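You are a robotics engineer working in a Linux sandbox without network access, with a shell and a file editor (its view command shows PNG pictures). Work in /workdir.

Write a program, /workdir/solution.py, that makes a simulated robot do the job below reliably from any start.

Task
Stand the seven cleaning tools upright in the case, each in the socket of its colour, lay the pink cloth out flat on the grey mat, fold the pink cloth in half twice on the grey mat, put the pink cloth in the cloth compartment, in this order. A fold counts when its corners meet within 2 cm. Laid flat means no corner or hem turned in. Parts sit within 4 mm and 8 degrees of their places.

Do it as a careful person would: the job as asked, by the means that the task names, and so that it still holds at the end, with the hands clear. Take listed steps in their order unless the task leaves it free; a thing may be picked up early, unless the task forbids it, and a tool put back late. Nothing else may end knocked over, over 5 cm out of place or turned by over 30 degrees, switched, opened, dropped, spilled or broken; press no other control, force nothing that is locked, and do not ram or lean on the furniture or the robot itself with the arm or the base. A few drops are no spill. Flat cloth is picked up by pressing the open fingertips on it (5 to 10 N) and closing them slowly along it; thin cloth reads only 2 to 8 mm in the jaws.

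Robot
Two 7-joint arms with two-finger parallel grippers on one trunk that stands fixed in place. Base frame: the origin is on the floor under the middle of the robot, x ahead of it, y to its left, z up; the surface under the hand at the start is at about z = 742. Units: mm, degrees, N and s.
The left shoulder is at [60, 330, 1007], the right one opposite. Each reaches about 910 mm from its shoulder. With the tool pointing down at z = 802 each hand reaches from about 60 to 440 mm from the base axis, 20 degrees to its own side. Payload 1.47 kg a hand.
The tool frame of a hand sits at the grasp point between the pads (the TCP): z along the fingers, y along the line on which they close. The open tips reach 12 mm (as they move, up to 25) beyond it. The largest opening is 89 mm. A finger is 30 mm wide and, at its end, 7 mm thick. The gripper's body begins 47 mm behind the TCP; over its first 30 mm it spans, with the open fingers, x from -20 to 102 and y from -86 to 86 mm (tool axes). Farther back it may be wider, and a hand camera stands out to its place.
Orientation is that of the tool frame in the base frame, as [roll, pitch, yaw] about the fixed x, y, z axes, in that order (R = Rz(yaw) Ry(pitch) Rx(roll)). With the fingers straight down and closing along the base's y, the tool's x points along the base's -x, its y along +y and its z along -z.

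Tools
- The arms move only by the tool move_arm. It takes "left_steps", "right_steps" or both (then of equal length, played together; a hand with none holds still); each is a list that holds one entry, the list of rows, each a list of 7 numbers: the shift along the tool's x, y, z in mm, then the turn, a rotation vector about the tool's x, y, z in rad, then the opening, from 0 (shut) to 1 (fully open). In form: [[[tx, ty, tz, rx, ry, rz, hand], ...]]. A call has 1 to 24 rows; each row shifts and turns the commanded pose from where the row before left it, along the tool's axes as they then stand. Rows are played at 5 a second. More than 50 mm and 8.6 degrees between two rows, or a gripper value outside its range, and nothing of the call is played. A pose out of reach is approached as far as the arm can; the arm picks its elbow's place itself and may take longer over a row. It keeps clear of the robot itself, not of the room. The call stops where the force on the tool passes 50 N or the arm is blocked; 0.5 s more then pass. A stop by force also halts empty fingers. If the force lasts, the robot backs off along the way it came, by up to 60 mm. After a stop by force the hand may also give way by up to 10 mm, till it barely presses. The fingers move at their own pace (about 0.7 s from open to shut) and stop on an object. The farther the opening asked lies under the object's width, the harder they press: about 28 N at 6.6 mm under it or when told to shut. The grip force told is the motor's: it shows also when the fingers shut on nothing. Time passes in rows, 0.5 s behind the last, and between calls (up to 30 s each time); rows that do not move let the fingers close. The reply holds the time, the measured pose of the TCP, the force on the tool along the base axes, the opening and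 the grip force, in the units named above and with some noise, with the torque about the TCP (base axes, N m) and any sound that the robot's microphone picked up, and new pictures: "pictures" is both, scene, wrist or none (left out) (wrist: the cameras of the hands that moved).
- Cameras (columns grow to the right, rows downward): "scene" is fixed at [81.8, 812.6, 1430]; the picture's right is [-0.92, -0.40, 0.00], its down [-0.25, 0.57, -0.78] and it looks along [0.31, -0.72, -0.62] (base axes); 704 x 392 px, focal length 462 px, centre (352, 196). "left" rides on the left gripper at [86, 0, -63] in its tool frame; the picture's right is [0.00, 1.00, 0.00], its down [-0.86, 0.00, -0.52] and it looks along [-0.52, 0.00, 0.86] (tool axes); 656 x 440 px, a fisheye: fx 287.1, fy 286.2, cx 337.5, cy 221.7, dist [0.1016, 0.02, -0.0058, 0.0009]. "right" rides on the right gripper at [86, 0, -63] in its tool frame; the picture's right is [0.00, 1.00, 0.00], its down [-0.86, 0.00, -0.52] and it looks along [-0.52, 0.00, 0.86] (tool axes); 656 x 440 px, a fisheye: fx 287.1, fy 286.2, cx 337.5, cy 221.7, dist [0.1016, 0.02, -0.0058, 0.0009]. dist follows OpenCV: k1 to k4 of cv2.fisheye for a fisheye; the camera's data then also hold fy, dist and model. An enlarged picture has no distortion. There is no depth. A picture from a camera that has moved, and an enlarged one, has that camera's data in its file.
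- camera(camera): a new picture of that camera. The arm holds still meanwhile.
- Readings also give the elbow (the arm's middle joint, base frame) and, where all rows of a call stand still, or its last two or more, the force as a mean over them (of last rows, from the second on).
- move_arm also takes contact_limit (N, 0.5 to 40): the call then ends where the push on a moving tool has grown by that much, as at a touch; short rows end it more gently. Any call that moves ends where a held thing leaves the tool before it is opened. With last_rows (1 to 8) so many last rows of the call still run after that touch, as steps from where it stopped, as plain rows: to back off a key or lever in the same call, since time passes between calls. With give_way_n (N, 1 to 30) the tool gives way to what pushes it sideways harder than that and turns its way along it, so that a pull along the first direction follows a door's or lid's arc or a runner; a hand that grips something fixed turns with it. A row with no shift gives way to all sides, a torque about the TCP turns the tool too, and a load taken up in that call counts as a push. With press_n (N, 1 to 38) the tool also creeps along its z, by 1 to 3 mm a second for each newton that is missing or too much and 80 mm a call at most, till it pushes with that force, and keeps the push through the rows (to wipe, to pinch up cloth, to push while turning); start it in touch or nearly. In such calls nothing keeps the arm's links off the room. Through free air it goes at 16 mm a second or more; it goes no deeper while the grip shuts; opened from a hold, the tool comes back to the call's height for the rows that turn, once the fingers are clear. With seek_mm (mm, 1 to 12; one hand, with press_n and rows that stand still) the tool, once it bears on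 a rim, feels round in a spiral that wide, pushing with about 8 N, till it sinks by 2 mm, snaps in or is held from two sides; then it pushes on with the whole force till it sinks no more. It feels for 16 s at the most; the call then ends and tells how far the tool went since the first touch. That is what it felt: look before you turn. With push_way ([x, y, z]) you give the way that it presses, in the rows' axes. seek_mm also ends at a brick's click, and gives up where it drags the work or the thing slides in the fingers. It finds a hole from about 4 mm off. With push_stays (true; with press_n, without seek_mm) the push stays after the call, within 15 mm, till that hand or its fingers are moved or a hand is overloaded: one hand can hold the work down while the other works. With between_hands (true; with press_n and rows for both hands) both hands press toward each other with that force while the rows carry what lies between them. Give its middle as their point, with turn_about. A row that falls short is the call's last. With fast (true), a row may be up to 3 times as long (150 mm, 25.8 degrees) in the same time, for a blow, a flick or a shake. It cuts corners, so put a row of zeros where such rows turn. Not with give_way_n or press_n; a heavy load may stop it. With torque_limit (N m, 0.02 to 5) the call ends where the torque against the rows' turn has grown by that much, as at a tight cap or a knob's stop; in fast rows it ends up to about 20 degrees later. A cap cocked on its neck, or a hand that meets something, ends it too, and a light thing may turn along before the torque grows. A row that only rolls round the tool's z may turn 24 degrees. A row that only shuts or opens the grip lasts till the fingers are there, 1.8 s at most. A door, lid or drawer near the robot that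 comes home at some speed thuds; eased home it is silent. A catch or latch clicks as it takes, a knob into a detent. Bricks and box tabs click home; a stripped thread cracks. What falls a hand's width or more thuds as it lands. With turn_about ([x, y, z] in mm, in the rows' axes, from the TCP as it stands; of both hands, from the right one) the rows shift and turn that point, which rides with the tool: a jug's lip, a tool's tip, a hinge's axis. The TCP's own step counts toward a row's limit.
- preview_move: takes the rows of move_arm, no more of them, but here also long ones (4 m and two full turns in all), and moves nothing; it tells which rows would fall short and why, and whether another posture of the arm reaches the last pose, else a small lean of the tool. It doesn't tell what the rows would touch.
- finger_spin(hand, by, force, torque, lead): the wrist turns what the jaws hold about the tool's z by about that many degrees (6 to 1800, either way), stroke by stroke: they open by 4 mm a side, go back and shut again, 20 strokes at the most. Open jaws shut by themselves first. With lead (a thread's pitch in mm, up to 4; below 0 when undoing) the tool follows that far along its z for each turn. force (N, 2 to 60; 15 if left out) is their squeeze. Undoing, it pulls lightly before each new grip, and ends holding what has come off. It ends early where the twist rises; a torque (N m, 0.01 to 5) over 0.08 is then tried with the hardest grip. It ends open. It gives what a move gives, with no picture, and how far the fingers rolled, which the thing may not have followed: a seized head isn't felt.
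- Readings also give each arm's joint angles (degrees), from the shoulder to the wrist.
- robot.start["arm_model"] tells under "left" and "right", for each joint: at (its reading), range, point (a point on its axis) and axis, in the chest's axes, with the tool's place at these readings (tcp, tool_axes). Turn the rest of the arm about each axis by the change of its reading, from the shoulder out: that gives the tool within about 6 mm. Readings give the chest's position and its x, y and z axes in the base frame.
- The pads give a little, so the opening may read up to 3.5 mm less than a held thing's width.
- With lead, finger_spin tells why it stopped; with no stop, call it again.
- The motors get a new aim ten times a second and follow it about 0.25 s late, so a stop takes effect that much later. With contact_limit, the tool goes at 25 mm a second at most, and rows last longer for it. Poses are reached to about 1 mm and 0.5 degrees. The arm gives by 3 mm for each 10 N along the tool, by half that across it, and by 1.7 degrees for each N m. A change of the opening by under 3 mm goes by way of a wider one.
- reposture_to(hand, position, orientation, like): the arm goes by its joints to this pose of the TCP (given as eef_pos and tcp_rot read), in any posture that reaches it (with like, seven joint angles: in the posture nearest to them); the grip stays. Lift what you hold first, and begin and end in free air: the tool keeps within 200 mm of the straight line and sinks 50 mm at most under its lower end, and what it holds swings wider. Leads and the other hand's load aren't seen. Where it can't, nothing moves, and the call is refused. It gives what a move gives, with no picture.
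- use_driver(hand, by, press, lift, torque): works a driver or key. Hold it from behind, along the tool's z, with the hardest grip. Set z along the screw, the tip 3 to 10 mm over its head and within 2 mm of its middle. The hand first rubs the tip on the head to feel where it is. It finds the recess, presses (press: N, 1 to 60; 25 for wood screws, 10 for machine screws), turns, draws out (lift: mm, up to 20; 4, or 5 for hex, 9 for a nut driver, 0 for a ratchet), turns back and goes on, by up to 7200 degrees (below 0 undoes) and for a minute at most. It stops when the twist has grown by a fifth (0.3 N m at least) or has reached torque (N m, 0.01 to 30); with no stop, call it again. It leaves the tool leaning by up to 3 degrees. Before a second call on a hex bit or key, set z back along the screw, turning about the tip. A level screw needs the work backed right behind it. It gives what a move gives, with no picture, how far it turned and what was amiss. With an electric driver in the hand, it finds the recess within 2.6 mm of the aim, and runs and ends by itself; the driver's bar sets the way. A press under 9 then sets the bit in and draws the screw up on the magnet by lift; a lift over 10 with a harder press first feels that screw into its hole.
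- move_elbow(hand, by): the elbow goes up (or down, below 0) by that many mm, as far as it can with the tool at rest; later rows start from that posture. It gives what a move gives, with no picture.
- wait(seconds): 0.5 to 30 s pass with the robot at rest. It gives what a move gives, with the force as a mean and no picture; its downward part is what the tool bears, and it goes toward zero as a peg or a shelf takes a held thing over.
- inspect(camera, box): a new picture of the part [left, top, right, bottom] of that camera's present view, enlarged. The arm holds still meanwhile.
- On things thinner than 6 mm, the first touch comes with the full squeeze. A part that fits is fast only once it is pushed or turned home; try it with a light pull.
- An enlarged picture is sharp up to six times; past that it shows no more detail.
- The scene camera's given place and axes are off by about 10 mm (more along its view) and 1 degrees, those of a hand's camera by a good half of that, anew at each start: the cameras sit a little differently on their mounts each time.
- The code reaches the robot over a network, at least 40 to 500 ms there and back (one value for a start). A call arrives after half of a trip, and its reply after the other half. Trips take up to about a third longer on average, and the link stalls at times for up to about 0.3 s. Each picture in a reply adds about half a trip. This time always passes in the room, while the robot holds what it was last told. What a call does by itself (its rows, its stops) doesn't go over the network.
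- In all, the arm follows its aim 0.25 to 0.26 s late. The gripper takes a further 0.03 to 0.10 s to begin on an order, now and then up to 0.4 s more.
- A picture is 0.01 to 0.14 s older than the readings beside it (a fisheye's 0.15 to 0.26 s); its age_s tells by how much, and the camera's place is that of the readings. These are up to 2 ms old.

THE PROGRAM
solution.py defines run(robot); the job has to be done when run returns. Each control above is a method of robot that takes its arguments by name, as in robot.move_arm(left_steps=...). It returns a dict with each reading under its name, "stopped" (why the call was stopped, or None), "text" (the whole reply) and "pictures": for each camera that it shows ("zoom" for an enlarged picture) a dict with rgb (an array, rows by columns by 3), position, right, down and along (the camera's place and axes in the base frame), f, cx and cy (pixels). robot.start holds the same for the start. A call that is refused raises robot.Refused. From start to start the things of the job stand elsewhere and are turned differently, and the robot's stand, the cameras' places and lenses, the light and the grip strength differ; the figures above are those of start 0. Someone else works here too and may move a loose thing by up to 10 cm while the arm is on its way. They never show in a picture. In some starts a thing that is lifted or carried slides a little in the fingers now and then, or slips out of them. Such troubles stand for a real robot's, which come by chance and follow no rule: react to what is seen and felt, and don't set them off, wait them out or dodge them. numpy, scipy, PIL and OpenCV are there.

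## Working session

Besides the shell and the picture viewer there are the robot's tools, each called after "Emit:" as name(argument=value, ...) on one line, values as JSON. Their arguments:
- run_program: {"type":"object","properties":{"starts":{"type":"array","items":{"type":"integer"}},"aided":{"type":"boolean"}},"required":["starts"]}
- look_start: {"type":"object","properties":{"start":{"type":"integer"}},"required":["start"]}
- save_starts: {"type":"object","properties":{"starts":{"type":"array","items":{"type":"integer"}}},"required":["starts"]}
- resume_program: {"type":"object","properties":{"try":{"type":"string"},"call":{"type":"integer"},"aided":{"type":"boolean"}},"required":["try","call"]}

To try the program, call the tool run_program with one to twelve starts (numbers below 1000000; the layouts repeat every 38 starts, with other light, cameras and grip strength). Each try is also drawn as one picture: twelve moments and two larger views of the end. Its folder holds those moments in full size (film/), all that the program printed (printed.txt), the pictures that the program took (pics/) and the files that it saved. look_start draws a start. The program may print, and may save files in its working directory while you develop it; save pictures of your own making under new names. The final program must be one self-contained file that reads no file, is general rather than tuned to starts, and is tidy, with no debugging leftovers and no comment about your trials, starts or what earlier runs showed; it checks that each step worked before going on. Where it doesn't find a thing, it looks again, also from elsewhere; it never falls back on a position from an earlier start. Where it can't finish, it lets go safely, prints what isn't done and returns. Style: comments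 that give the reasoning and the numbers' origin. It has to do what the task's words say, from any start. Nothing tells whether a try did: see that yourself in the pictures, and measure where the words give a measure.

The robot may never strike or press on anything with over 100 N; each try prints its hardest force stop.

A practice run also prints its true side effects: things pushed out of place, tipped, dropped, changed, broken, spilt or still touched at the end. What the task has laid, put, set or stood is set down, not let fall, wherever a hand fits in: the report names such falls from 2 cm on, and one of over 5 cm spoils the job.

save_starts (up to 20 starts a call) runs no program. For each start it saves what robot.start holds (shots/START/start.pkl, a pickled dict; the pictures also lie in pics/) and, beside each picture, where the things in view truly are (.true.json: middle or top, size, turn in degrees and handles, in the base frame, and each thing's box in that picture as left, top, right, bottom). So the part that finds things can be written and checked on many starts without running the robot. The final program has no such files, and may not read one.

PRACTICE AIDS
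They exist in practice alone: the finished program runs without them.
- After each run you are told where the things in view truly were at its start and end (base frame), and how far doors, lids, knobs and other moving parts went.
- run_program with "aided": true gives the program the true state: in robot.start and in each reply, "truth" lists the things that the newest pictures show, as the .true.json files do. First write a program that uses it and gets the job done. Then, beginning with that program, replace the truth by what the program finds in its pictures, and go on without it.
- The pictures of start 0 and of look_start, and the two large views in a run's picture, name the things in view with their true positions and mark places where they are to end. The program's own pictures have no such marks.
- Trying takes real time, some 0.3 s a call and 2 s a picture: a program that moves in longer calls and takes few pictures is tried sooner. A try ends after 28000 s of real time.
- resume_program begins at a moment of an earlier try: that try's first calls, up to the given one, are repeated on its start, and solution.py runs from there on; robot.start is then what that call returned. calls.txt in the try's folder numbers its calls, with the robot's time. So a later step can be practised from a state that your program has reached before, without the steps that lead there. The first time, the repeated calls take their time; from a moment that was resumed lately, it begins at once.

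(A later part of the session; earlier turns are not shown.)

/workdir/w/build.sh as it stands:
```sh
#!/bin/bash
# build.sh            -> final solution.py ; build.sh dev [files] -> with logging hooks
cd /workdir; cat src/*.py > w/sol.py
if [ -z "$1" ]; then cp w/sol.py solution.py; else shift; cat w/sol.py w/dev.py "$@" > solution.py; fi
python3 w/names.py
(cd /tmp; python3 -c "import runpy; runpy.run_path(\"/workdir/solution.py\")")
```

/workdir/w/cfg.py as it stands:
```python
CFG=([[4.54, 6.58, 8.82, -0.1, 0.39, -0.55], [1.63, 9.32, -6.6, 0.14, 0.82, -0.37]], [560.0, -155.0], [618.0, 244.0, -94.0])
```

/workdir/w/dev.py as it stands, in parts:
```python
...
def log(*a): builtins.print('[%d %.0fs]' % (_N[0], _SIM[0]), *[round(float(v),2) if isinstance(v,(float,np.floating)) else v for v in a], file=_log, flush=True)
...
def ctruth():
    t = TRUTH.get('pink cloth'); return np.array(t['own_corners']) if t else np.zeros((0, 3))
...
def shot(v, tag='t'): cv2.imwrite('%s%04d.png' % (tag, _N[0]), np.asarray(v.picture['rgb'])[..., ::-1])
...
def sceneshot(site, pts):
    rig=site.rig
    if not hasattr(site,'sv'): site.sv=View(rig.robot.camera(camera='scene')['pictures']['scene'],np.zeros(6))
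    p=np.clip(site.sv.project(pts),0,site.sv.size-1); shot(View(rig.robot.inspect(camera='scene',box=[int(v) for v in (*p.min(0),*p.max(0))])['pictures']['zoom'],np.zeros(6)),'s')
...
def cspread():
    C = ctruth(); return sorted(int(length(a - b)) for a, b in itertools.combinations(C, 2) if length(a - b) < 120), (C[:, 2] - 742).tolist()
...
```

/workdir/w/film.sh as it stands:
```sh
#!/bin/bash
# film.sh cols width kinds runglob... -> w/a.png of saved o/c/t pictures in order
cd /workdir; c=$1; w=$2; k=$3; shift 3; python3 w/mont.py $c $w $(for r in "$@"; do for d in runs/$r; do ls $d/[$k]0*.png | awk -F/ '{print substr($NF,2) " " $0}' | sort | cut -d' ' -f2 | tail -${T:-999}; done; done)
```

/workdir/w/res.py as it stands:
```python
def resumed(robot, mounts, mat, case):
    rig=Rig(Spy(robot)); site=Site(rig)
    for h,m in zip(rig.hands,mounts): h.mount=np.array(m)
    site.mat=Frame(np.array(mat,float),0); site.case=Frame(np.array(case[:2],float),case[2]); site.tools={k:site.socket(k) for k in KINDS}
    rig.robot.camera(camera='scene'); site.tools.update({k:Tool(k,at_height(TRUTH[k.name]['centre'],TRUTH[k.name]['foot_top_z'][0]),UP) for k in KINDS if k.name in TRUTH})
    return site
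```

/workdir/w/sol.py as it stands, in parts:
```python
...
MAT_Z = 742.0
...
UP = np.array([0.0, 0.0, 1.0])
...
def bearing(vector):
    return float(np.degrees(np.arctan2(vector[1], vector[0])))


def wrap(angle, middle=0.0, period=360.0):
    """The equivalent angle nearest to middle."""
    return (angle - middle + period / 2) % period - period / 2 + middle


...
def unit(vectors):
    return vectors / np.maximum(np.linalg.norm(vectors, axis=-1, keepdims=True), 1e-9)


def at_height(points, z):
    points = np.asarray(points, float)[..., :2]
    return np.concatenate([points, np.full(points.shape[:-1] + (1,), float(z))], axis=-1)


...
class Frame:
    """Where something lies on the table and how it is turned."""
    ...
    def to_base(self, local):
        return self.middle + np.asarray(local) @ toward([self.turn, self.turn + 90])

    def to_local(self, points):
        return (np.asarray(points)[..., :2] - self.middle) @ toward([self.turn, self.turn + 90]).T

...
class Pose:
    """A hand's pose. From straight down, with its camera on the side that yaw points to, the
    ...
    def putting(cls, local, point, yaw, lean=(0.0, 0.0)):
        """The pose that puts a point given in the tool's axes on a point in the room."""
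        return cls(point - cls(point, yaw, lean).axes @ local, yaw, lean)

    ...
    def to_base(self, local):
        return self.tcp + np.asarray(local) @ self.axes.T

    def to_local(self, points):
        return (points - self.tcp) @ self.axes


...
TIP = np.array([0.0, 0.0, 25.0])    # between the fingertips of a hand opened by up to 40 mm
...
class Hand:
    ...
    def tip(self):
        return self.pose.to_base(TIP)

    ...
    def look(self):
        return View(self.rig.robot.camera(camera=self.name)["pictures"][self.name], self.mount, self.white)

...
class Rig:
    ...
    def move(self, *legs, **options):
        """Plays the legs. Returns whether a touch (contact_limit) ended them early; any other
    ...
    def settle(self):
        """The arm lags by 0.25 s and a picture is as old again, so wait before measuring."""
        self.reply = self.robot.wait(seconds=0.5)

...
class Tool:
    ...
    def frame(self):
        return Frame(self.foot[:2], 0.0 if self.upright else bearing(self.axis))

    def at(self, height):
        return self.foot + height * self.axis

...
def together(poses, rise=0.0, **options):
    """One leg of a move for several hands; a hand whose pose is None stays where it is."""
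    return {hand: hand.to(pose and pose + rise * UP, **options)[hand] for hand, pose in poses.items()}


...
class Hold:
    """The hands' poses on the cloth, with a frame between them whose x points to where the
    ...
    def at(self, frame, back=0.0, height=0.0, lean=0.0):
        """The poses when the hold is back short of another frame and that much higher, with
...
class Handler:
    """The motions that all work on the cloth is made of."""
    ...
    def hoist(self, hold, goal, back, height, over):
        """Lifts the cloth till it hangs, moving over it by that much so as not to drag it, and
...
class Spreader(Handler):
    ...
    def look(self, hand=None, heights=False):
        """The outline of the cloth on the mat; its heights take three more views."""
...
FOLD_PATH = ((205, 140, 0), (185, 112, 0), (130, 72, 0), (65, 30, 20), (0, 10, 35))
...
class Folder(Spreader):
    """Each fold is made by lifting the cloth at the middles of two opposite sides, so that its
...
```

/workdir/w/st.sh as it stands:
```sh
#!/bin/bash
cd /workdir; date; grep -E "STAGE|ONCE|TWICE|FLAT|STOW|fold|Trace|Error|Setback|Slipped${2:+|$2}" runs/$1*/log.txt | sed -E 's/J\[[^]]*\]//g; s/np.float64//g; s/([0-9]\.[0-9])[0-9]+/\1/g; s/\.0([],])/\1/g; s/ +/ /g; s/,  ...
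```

View /workdir/w/a.png

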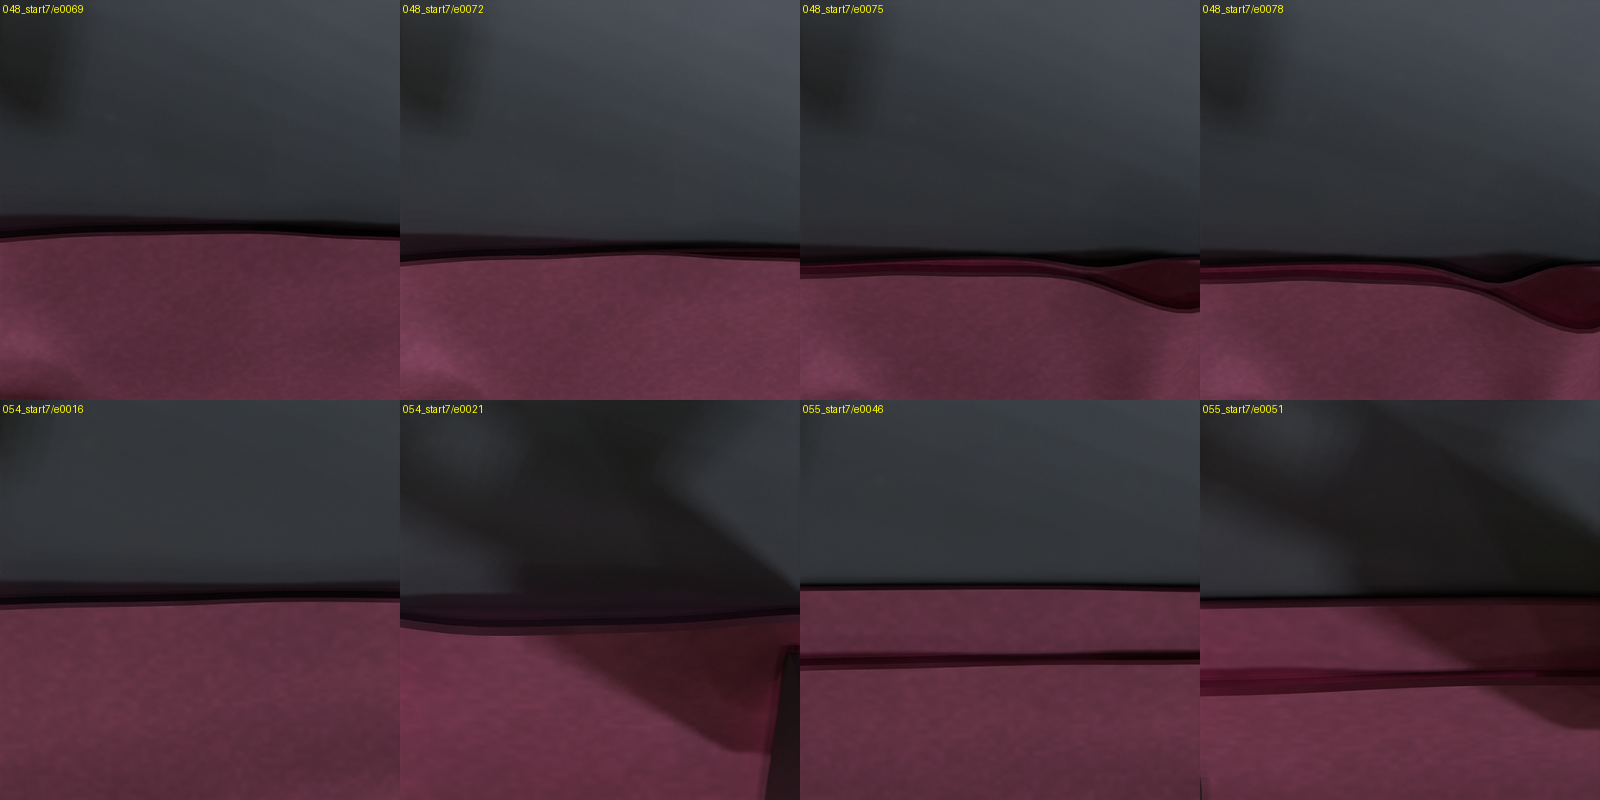

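```bash
cd /workdir && for r in 028 036 047 048 049 050 054; do echo "== $r"; w/st.sh $r 'even|pinched|stow' | tail -n +2 | cut -c1-190; done
```

```text
== 028
[39 430s] TWICE ((34.3),[[559,-223,743],[576,-211,767],[585,-227,765],[587,-231,743]])
== 036
[7 278s] FLAT [[705,-263,747],[678,5,752],[416,-18,743],[432,-292,743]] [274.9 272.3 266.5 275.1]
[7 278s] fold1 4.6 4.2 50.0 [(0.0),(12.0)]
[16 296s] STAGE before [] top 13.0 l[303 144 150 312] r[152 312 310 150] [[705,-263,5],[678,5,10],[416,-18,1],[432,-292,1]]
[23 315s] pinched l 3.0 corner [-29.6 -103.8 12.6]
[25 317s] pinched r 2.6 corner [2.7 -119.5 21.4]
[28 317s] STAGE pinched [] top 39.0 l[272 108 110 273] r[121 288 292 122] [[685,-262,5],[652,7,9],[446,-2,1],[446,-278,1]]
[32 325s] STAGE hang [14,18] top 151.0 l[271 112 117 277] r[124 290 292 124] [[744,-119,13],[541,57,33],[532,48,27],[738,-136,13]]
[36 335s] STAGE laid [4,6] top 24.0 l[272 112 113 274] r[125 291 292 125] [[688,-190,6],[468,-27,11],[467,-26,5],[690,-192,2]]
[47 353s] ONCE 50.0 ([4,6],[6,11,5,2]) [145.3 279.3 121.9 279.2] [3.3 2.7 5.2 2.5]
[47 353s] fold2 1.7 142.9 180.0 [(20.0),(12.0)]
[62 382s] STAGE before [8,11] top 26.0 l[151 149 159 159] r[190 183 193 198] [[683,-189,6],[469,-35,11],[467,-26,5],[690,-192,2]]
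[69 401s] pinched l 3.7 corner [10.7 -101.8 13.9]
[71 403s] pinched r 2.9 corner [-88.4 102.2 51.3]
[74 403s] STAGE pinched [26,32] top 54.0 l[106 103 129 137] r[147 144 161 165] [[655,-175,9],[489,-52,12],[466,-40,5],[673,-201,2]]
[77 411s] STAGE hang [7,43,54,56,77,80] top 165.0 l[112 107 149 149] r[153 145 158 160] [[403,-67,32],[360,-74,36],[419,-111,1],[425,-107,2]]
[80 419s] STAGE laid [4,14,55,56,56,58] top 34.0 l[110 108 155 152] r[152 149 168 164] [[475,-68,1],[477,-70,15],[432,-105,2],[436,-107,1]]
[91 437s] TWICE 180.0 ([4,13,55,56,56,57],[1,14,2,1]) [143.5 141.6 171.9 134.2] [4.4 4.8 10.5 17.3] [[475,-68,743],[476,-70,756],[432,-105,744],[436,-107,743]]
== 047
[11 292s] STAGE ((4,44,2,12),(-5,44,0,-12)) 8 0
[16 300s] STAGE lifted 2.3 [122.1 125.4] 2.6 [134.1 110.4]
== 048
[8 279s] FLAT [[705,-263,747],[678,5,752],[416,-18,743],[432,-292,743]] [275.2 272.5 266.6 275.2]
[8 279s] fold1 184.2 240.0 [(12.0),(12.0)]
[21 315s] pinched l 2.4 corner [-27.1 -101.1 12.5]
[23 317s] pinched r 2.3 corner [22.4 -106.6 19.5]
[26 319s] even? [-8.7 -0.6] [-5.3 -0.4]
[37 347s] pinched r 3.6 corner [30.4 -91.5 19.5]
[39 349s] pinched l 3.2 corner [-22.7 -97.7 16.4]
[42 351s] even? [-6.8 -0.5] [0.4 0. ]
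[46 358s] STAGE hang [11,27] top 162.0 r[101 270 277 106] l[269 111 114 270] [[602,-355,43],[372,-217,31],[361,-221,29],[587,-377,38]]
[49 367s] STAGE laid [8,16] top 37.0 r[96 273 281 108] l[273 109 113 270] [[657,-266,1],[411,-141,1],[403,-139,1],[643,-274,1]]
[58 384s] ONCE ([7,16],[1,1,1,1]) [134.7 278. 128.8 286.6] [9.1 0.3 0.6 6.5]
[58 384s] fold2 -209.9 -180.0 [(12.0),(20.0)]
[85 438s] pinched l 4.0 corner [-75.9 -117.4 43.2]
[87 440s] pinched r 4.1 corner [21.1 -102.3 22.1]
[90 442s] even? [5.9 -3.4] [0.7 -0.4]
[94 450s] STAGE hang [5,13,17,17,21,21] top 157.0 l[163 158 149 147] r[129 126 122 112] [[371,-176,12],[371,-172,15],[365,-161,19],[382,-170,29]]
[98 460s] STAGE laid [8,15,19,19,23,24] top 34.0 l[165 159 147 150] r[127 125 120 108] [[454,-176,1],[455,-168,3],[460,-154,6],[473,-174,1]]
[107 478s] TWICE ([8,14,18,18,22,24],[1,3,5,1]) [147. 130.4 144.4 147.6] [4.3 6.8 10.5 2.1] [[455,-176,743],[456,-168,745],[460,-154,747],[473,-174,743]]
[107 478s] stow 176.5 -184.0 [(0.0)]
[119 502s] pinched l 6.7 corner [66.9 83. 23.4]
[125 513s] STAGE hang [21,22,28,32,36,41] top 173.0 l[134 123 109 139] [[493,121,44],[475,148,43],[470,142,63],[490,144,27]]
[128 520s] STAGE laid [4,16,19,22,23,26] top 30.0 l[134 127 114 128] [[555,112,6],[551,134,7],[567,132,11],[549,138,5]]
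[133 529s] STOWED ([3,16,18,23,24,26],[6,7,11,5]) [137.1 130.6 140.9 154.3] [7.3 4. 8.9 4.3] [[84. -64.7]
== 049
== 050
[8 279s] fold1 184.6 240.0 [(12.0),(12.0)]
[21 311s] pinched l 8.2 corner [-31.7 105.8 20.9]
[23 313s] pinched r 3.3 corner [27.8 -103.6 18.7]
[26 315s] even? [-2.2 -0.2] [3.7 0.3]
[30 323s] STAGE hang [11,18] top 152.0 r[113 278 274 115] l[271 118 122 279] [[608,-333,32],[368,-214,26],[370,-223,20],[608,-351,30]]
[33 331s] STAGE laid [8,10] top 22.0 r[102 279 277 112] l[273 115 121 279] [[651,-267,1],[406,-136,1],[407,-144,1],[649,-277,1]]
[42 347s] ONCE ([8,10],[1,1,1,1]) [128.7 279.3 129.3 283.5] (8,28,10)
[42 347s] STAGE [[16,-136],[8,141],[1,136],[7,-139]]
[42 347s] Traceback (most recent call last):
ValueError: min() iterable argument is empty
== 054
[8 354s] ONCE ([8,10],[1,1,1,1]) [128.7 279.3 129.2 283.4] [4.9 4.2 1. 6.2]
[8 354s] fold2 -210.7 -180.0 [(12.0),(20.0)]
[29 399s] pinched l 4.3 corner [-92.1 104.6 47.3]
[29 399s] pinched r 3.5 corner [26.2 -103.1 21.7]
[32 400s] even? [-4.9 2.9] [-9.9 5.9]
[37 408s] STAGE hang [3,16,17,33,34,34] top 165.0 l[154 163 151 150] r[116 142 114 114] [[370,-190,29],[374,-170,1],[369,-187,30],[386,-185,30]]
[40 417s] STAGE laid [2,5,6,34,35,38] top 35.0 l[156 160 154 150] r[114 137 112 108] [[465,-194,3],[441,-168,1],[466,-192,4],[471,-192,1]]
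[49 434s] TWICE ([1,5,6,34,34,37],[3,1,4,1]) [163.9 124.2 145.8 139.4] [18.4 6.6 1. 3.6] [[465,-194,745],[441,-169,743],[466,-193,746],[471,-192,743]]
```

```bash
cd /workdir && python3 w/mont.py 3 520 runs/055_start7/o0038.png runs/055_start7/p0061.png runs/055_start7/p0062.png runs/055_start7/s0026.png runs/055_start7/s0066.png runs/055_start7/o0079.png
```

```text
(no output)
```

View /workdir/w/a.png

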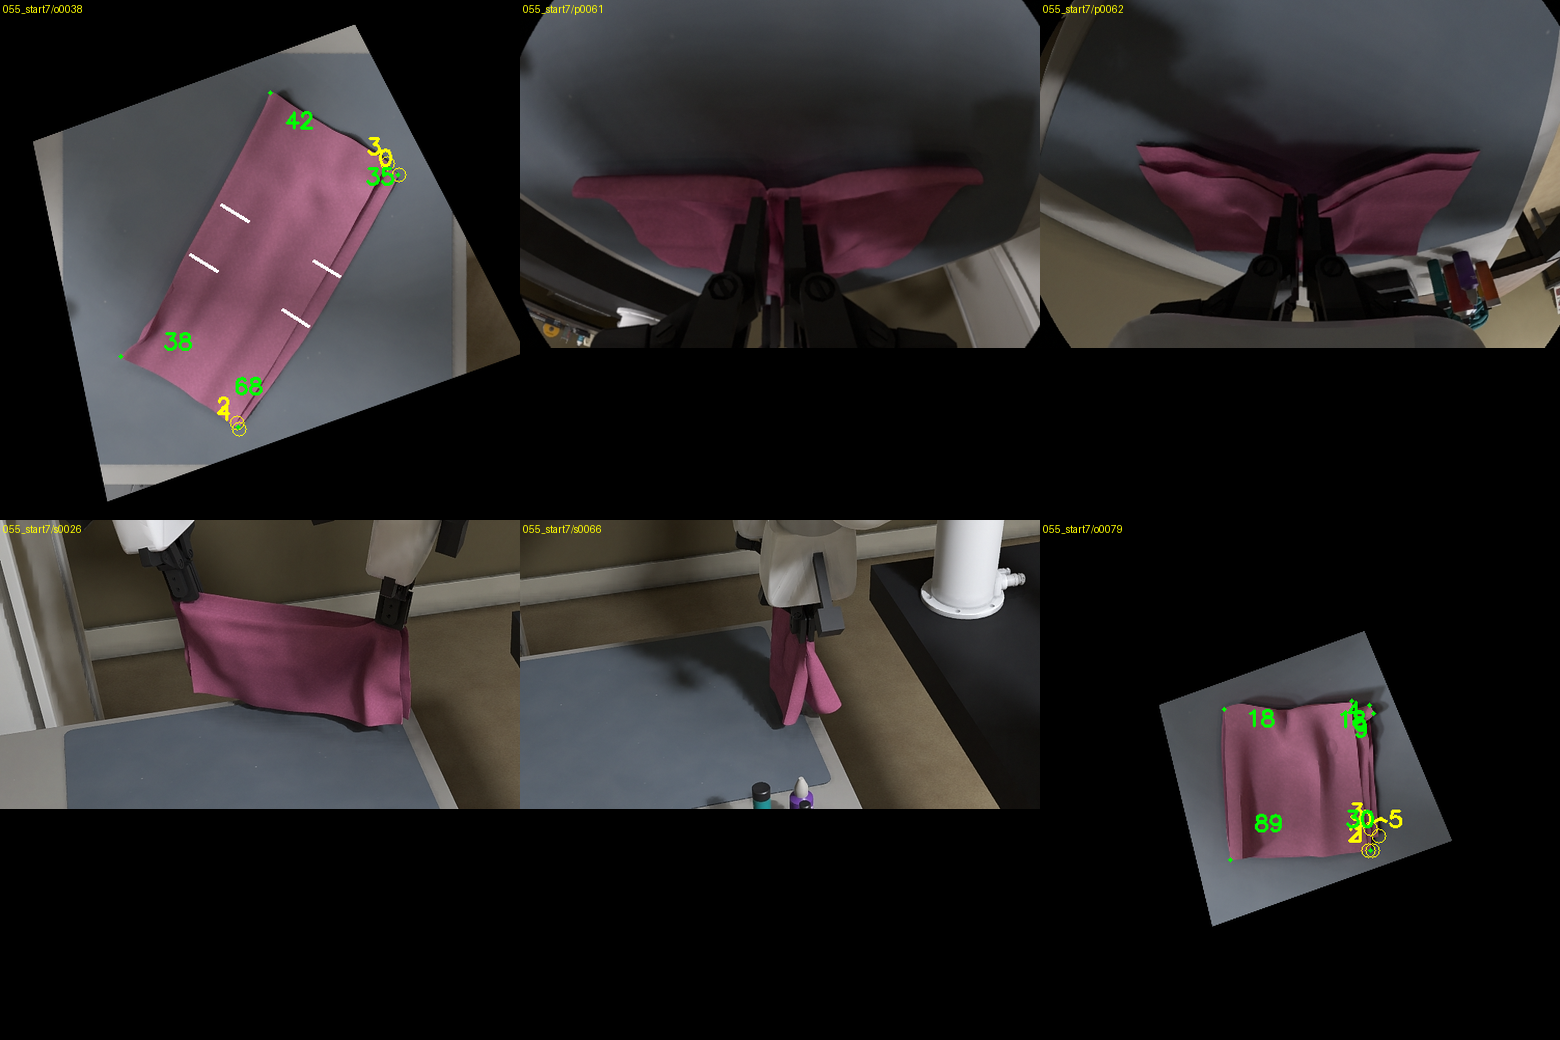

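```bash
cd /workdir && sed -n '/^\[5[5-9] /,/^\[72 /p' runs/055_start7/log.txt | sed -E 's/ +/ /g' | cut -c1-330; sed -n '193,204p' runs/055_start7/calls.txt | cut -c1-100
```

```text
[55 380s] . e_arm 4 6r L [ 585.1 -113.2 781.7] F[0. 0.3 0.5] g54.0/0 J[ 14 63 40 64 -26 62 106] 
[56 381s] . e_arm 1 4r L [ 582.4 -116.6 777.5] F[ 1.4 -0.4 5.5] g53.7/1 J[ 15 63 40 64 -26 61 106] 
[57 383s] . e_arm 8 {'press_n': 8.0} 10r L [ 582.1 -118.7 774.7] F[ 0.5 -2.4 8.1] M[-16 -5 9] rot[-11.8 0.6] g54.6/2 J[ 15 63 40 65 -27 60 106] 
[58 387s] . e_arm 12 {'press_n': 8.0} 21r L [ 581.6 -118.5 770.9] F[ 0.4 -1.5 8.6] M[-1 1 -2] rot[-12. 0.6] g8.1/12 J[ 15 63 39 65 -26 59 106] R [ 524.2 -208.7 771.5] F[-3.8 1.7 9.3] M[-19 11 6] rot[-20.1 -0.1] g2.4/22 J[ 11 18 3 135 46 18 92] 
[59 389s] . e_arm 4 9r L [ 580.3 -116.1 792.8] F[ 0. -0.1 0.5] g7.6/10 J[ 15 61 40 65 -25 62 106] R [ 523.6 -210.2 798.4] F[-0.1 0.2 -0.4] g2.4/22 J[ 12 13 0 136 41 22 98] 
[59 389s] pinched l 7.6 corner [-94.5 117.2 45.8]
[59 389s] pinched r 2.4 corner [ 33.1 -106.2 22.1]
[62 390s] even? [-1.3 0.8] [-2.4 1.4]
[63 393s] . elbow 0 8r L [ 579.9 -115.7 793.1] F[ 0.8 -1.1 0.8] g7.6/11 J[ 22 56 25 66 -10 60 100] 
[64 397s] . e_arm 15 20r L [376.4 -76.8 906.8] F[-1.2 0.4 0.4] g3.0/22 J[ 23 8 27 122 7 42 134] R [ 375. -186.7 908.7] F[-0.4 0.1 -0.3] g2.4/22 J[ 17 -23 -3 152 25 49 89] 
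[66 398s] STAGE hang [9, 9, 16, 20, 26, 27] top 155.0 l[166 164 159 156] r[117 120 118 116] [[366, -207, 30], [369, -199, 25], [362, -192, 26], [388, -191, 28]]
[67 401s] . e_arm 4 9r L [373.4 -75.7 908.2] F[ 0.1 -0.4 0.2] g3.0/22 J[ 23 7 27 123 7 42 135] R [ 374.9 -189.1 908.6] F[ 0.4 0.6 -0.8] g2.4/22 J[ 17 -24 -3 153 25 48 88] 
[68 406s] . e_arm 24 35r L [581.6 -71.4 779.7] F[ 0.2 -1.1 0.3] g3.0/22 J[ 15 63 25 58 6 72 116] R [ 587.5 -190.4 780.2] F[-0.7 0.8 -0.1] g2.4/22 J[ 8 54 -5 69 25 90 87] 
[69 408s] . e_arm 1 5r L [587.2 -70.8 778.1] F[-3.2 -0.3 5.6] g3.0/22 J[ 15 66 25 54 7 74 116] R [ 596.3 -189.5 776.7] F[-0.3 0.7 0.6] g2.4/22 J[ 8 59 -5 61 25 95 89] 
[70 408s] STAGE laid [4, 9, 15, 15, 18, 20] top 34.0 l[163 168 165 154] r[112 125 122 105] [[473, -205, 5], [459, -199, 1], [461, -196, 3], [479, -198, 2]]
[71 410s] . e_arm 7 11r L [615.2 -71.8 785.6] F[-0.2 0.2 -0.3] g19.9/0 J[ 14 64 26 56 8 68 113] R [ 630.9 -186.4 786.6] F[-0.9 0.1 -0.5] g19.8/0 J[ 7 61 -4 55 26 93 89] 
[72 412s] . e_arm 4 2r L [611.8 -68.7 868.4] F[-0.8 -0.6 -0.2] g19.9/0 J[ 13 58 26 53 9 76 116] R [ 632.1 -186.3 868.6] F[ 0.5 -0.6 -0.9] g19.8/0 J[ 6 56 -4 50 26 102 93] 
193 379.6 s move_arm
194 380.7 s move_arm
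195 383.2 s move_arm
196 387.3 s move_arm
197 389.0 s move_arm
198 390.4 s wait
199 390.7 s camera
200 391.4 s camera
201 392.9 s move_elbow
202 397.0 s move_arm
203 398.4 s wait
204 398.8 s inspect
```

```bash
cd /workdir && cat > w/exp16.py <<'EOF'
def rel(site,name,goal,pic=False):
    rig=site.rig
    if pic:
        T = np.array([h.tip for h in rig.hands]); sceneshot(site, np.r_[T + [120, 60, 20], T - [120, 60, -20], at_height(T + [120, 60, 0], 742), at_height(T - [120, 60, 0], 742)])
    else: rig.robot.camera(camera='scene')
    C=ctruth(); h=rig.right; F=Frame(h.tip[:2],goal.turn)
    log('STAGE',name,'max',max(cspread()[0]),'gaps',rig.left.gap,rig.right.gap,np.c_[F.to_local(C),C[:,2]-742].round().astype(int).tolist())
def run(robot):
    site=resumed(robot,*CFG); f=Folder(site); rig=site.rig
    try:
        for h in rig.hands: h.asked_gap=0
        poses={h:h.pose+-30*UP for h in rig.hands}
        tips=[p.to_base(TIP)[:2] for p in poses.values()]
        hold=Hold(Frame(np.mean(tips,0),bearing(tips[0]-tips[1])+90),poses)
        goal=Frame(np.array([610.,-130.]),wrap(180,hold.frame.turn)); log('hold',hold.frame,hold.width,[(p.yaw,p.lean,p.to_base(TIP)) for p in poses.values()])
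        def tilted(hold,t):
            return replace(hold,poses={h:Pose.putting(TIP,at_height(p.to_base(TIP),MAT_Z+2),p.yaw,t*unit(hold.frame.middle-p.to_base(TIP)[:2])) for h,p in hold.poses.items()})
        A=FOLD_PATH
        B=((205,140,0),(185,112,10),(130,72,30),(65,40,45),(0,22,50))
        C=((205,140,0),(185,112,0),(130,72,0),(65,40,0),(0,25,0))
        f.hoist(hold,goal,205,140,over=0)
        for name,h,path in (('A',hold,A),('B',hold,B),('C',hold,C),('B4',tilted(hold,4),B),('A',hold,A)):
            rig.move(together(h.at(goal,80,100),stride=25),together(h.at(goal,*path[0]),stride=25)); rig.settle(); rel(site,'hang'+name,goal,True)
            _lay(f,h,goal,path); rig.settle(); rel(site,'laid'+name,goal); shot(rig.right.look(),'p'); shot(rig.left.look(),'p')
    except Exception:
        log(traceback.format_exc())
_lay=Handler.lay
EOF
w/build.sh dev w/cfg.py w/res.py w/exp16.py
```

```text
(no output)
```

Emit:
resume_program(try="055_start7", call=197, aided=true)

```text
start 7: the program ran to its end; ended at 483 s after 55 calls; force stops 0; side effects: kit cloth is still touched; picture: runs/056_start7/film.png
truly, at the start (base frame, mm): black kit case middle [618.0, 244.0, 755.0], turned -94.0 degrees; blue screen spray middle [405.0, 447.0, 788.0], turned 42.0 degrees; red air duster middle [441.0, 161.0, 792.0], turned -107.0 degrees; purple dropper bottle middle [427.0, 94.0, 779.0], turned -81.0 degrees; yellow keyboard brush middle [385.0, 283.0, 783.0], turned -88.0 degrees; green gel pot middle [462.0, 235.0, 768.0], turned 141.0 degrees; orange swab tube middle [383.0, 205.0, 782.0], turned 174.0 degrees; teal lens pen middle [472.0, 94.0, 778.0], turned 41.0 degrees; pink cloth middle [587.0, -113.0, 760.0], its own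 corners [[494.0, -69.0, 757.0], [564.0, -99.0, 743.0], [570.0, -166.0, 765.0], [652.0, -12.0, 743.0]], 32% lying open; grey mat top [560.0, -155.0, 742.0], turned -90.0 degrees; cloth compartment top [615.0, 189.0, 746.0], turned -94.0 degrees
truly, at the end (base frame, mm): black kit case middle [618.0, 244.0, 755.0], turned -94.0 degrees; blue screen spray middle [405.0, 447.0, 788.0], turned 42.0 degrees; red air duster middle [441.0, 161.0, 792.0], turned -107.0 degrees; purple dropper bottle middle [427.0, 94.0, 779.0], turned -81.0 degrees; yellow keyboard brush middle [385.0, 283.0, 783.0], turned -88.0 degrees; green gel pot middle [462.0, 235.0, 768.0], turned 141.0 degrees; orange swab tube middle [383.0, 205.0, 782.0], turned 174.0 degrees; teal lens pen middle [472.0, 94.0, 778.0], turned 41.0 degrees; pink cloth middle [553.0, -132.0, 750.0], its own corners [[503.0, -209.0, 745.0], [491.0, -201.0, 743.0], [493.0, -198.0, 745.0], [501.0, -192.0, 743.0]], 24% lying open; grey mat top [560.0, -155.0, 742.0], turned -90.0 degrees; cloth compartment top [615.0, 189.0, 746.0], turned -94.0 degrees
truly, parts that move: light switch rocker turns from -7 (shut) to 7 (open) degrees: 7 at the start, 7 to 7 on the way, 7 at the end
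```

```bash
cd /workdir && w/st.sh 056 'hold'; w/film.sh 3 520 sp '056*'
```

```text
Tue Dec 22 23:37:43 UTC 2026
[4 390s] hold Frame(middle=array([553.1,-161.7]),turn=149.0) 95.8 [(58.1,array([-6.3,-10.1]),array([577.8,-120.6,738.3])),(-121.8,array([10.6,16.9]),array([528.4,-202.8,745. ]))]
[10 403s] STAGE hangA max 24 gaps 2.7 3.0 [[11,29,29],[9,23,24],[15,18,26],[-9,16,29]]
[15 414s] STAGE laidA max 14 gaps 4.7 3.0 [[110,29,4],[120,25,1],[121,19,3],[108,19,1]]
[21 422s] STAGE hangB max 19 gaps 2.8 2.4 [[14,36,34],[13,32,29],[19,23,28],[1,22,30]]
[25 431s] STAGE laidB max 18 gaps 2.8 2.4 [[110,27,3],[118,20,1],[118,14,3],[106,9,1]]
[30 438s] STAGE hangC max 31 gaps 2.8 2.8 [[14,28,33],[14,21,27],[19,18,29],[-12,11,28]]
[34 447s] STAGE laidC max 21 gaps 2.8 2.8 [[106,21,4],[119,13,1],[119,10,3],[98,12,1]]
[39 453s] STAGE hangB4 max 34 gaps 2.8 2.8 [[11,28,40],[1,15,24],[9,11,26],[-13,6,28]]
[43 462s] STAGE laidB4 max 25 gaps 2.8 2.8 [[104,30,3],[120,18,1],[119,16,3],[108,5,1]]
[48 469s] STAGE hangA max 27 gaps 2.8 2.8 [[11,32,33],[9,24,27],[14,19,28],[-6,11,26]]
[53 481s] STAGE laidA max 17 gaps 4.0 2.8 [[109,31,3],[121,23,1],[119,20,3],[111,14,1]]
```

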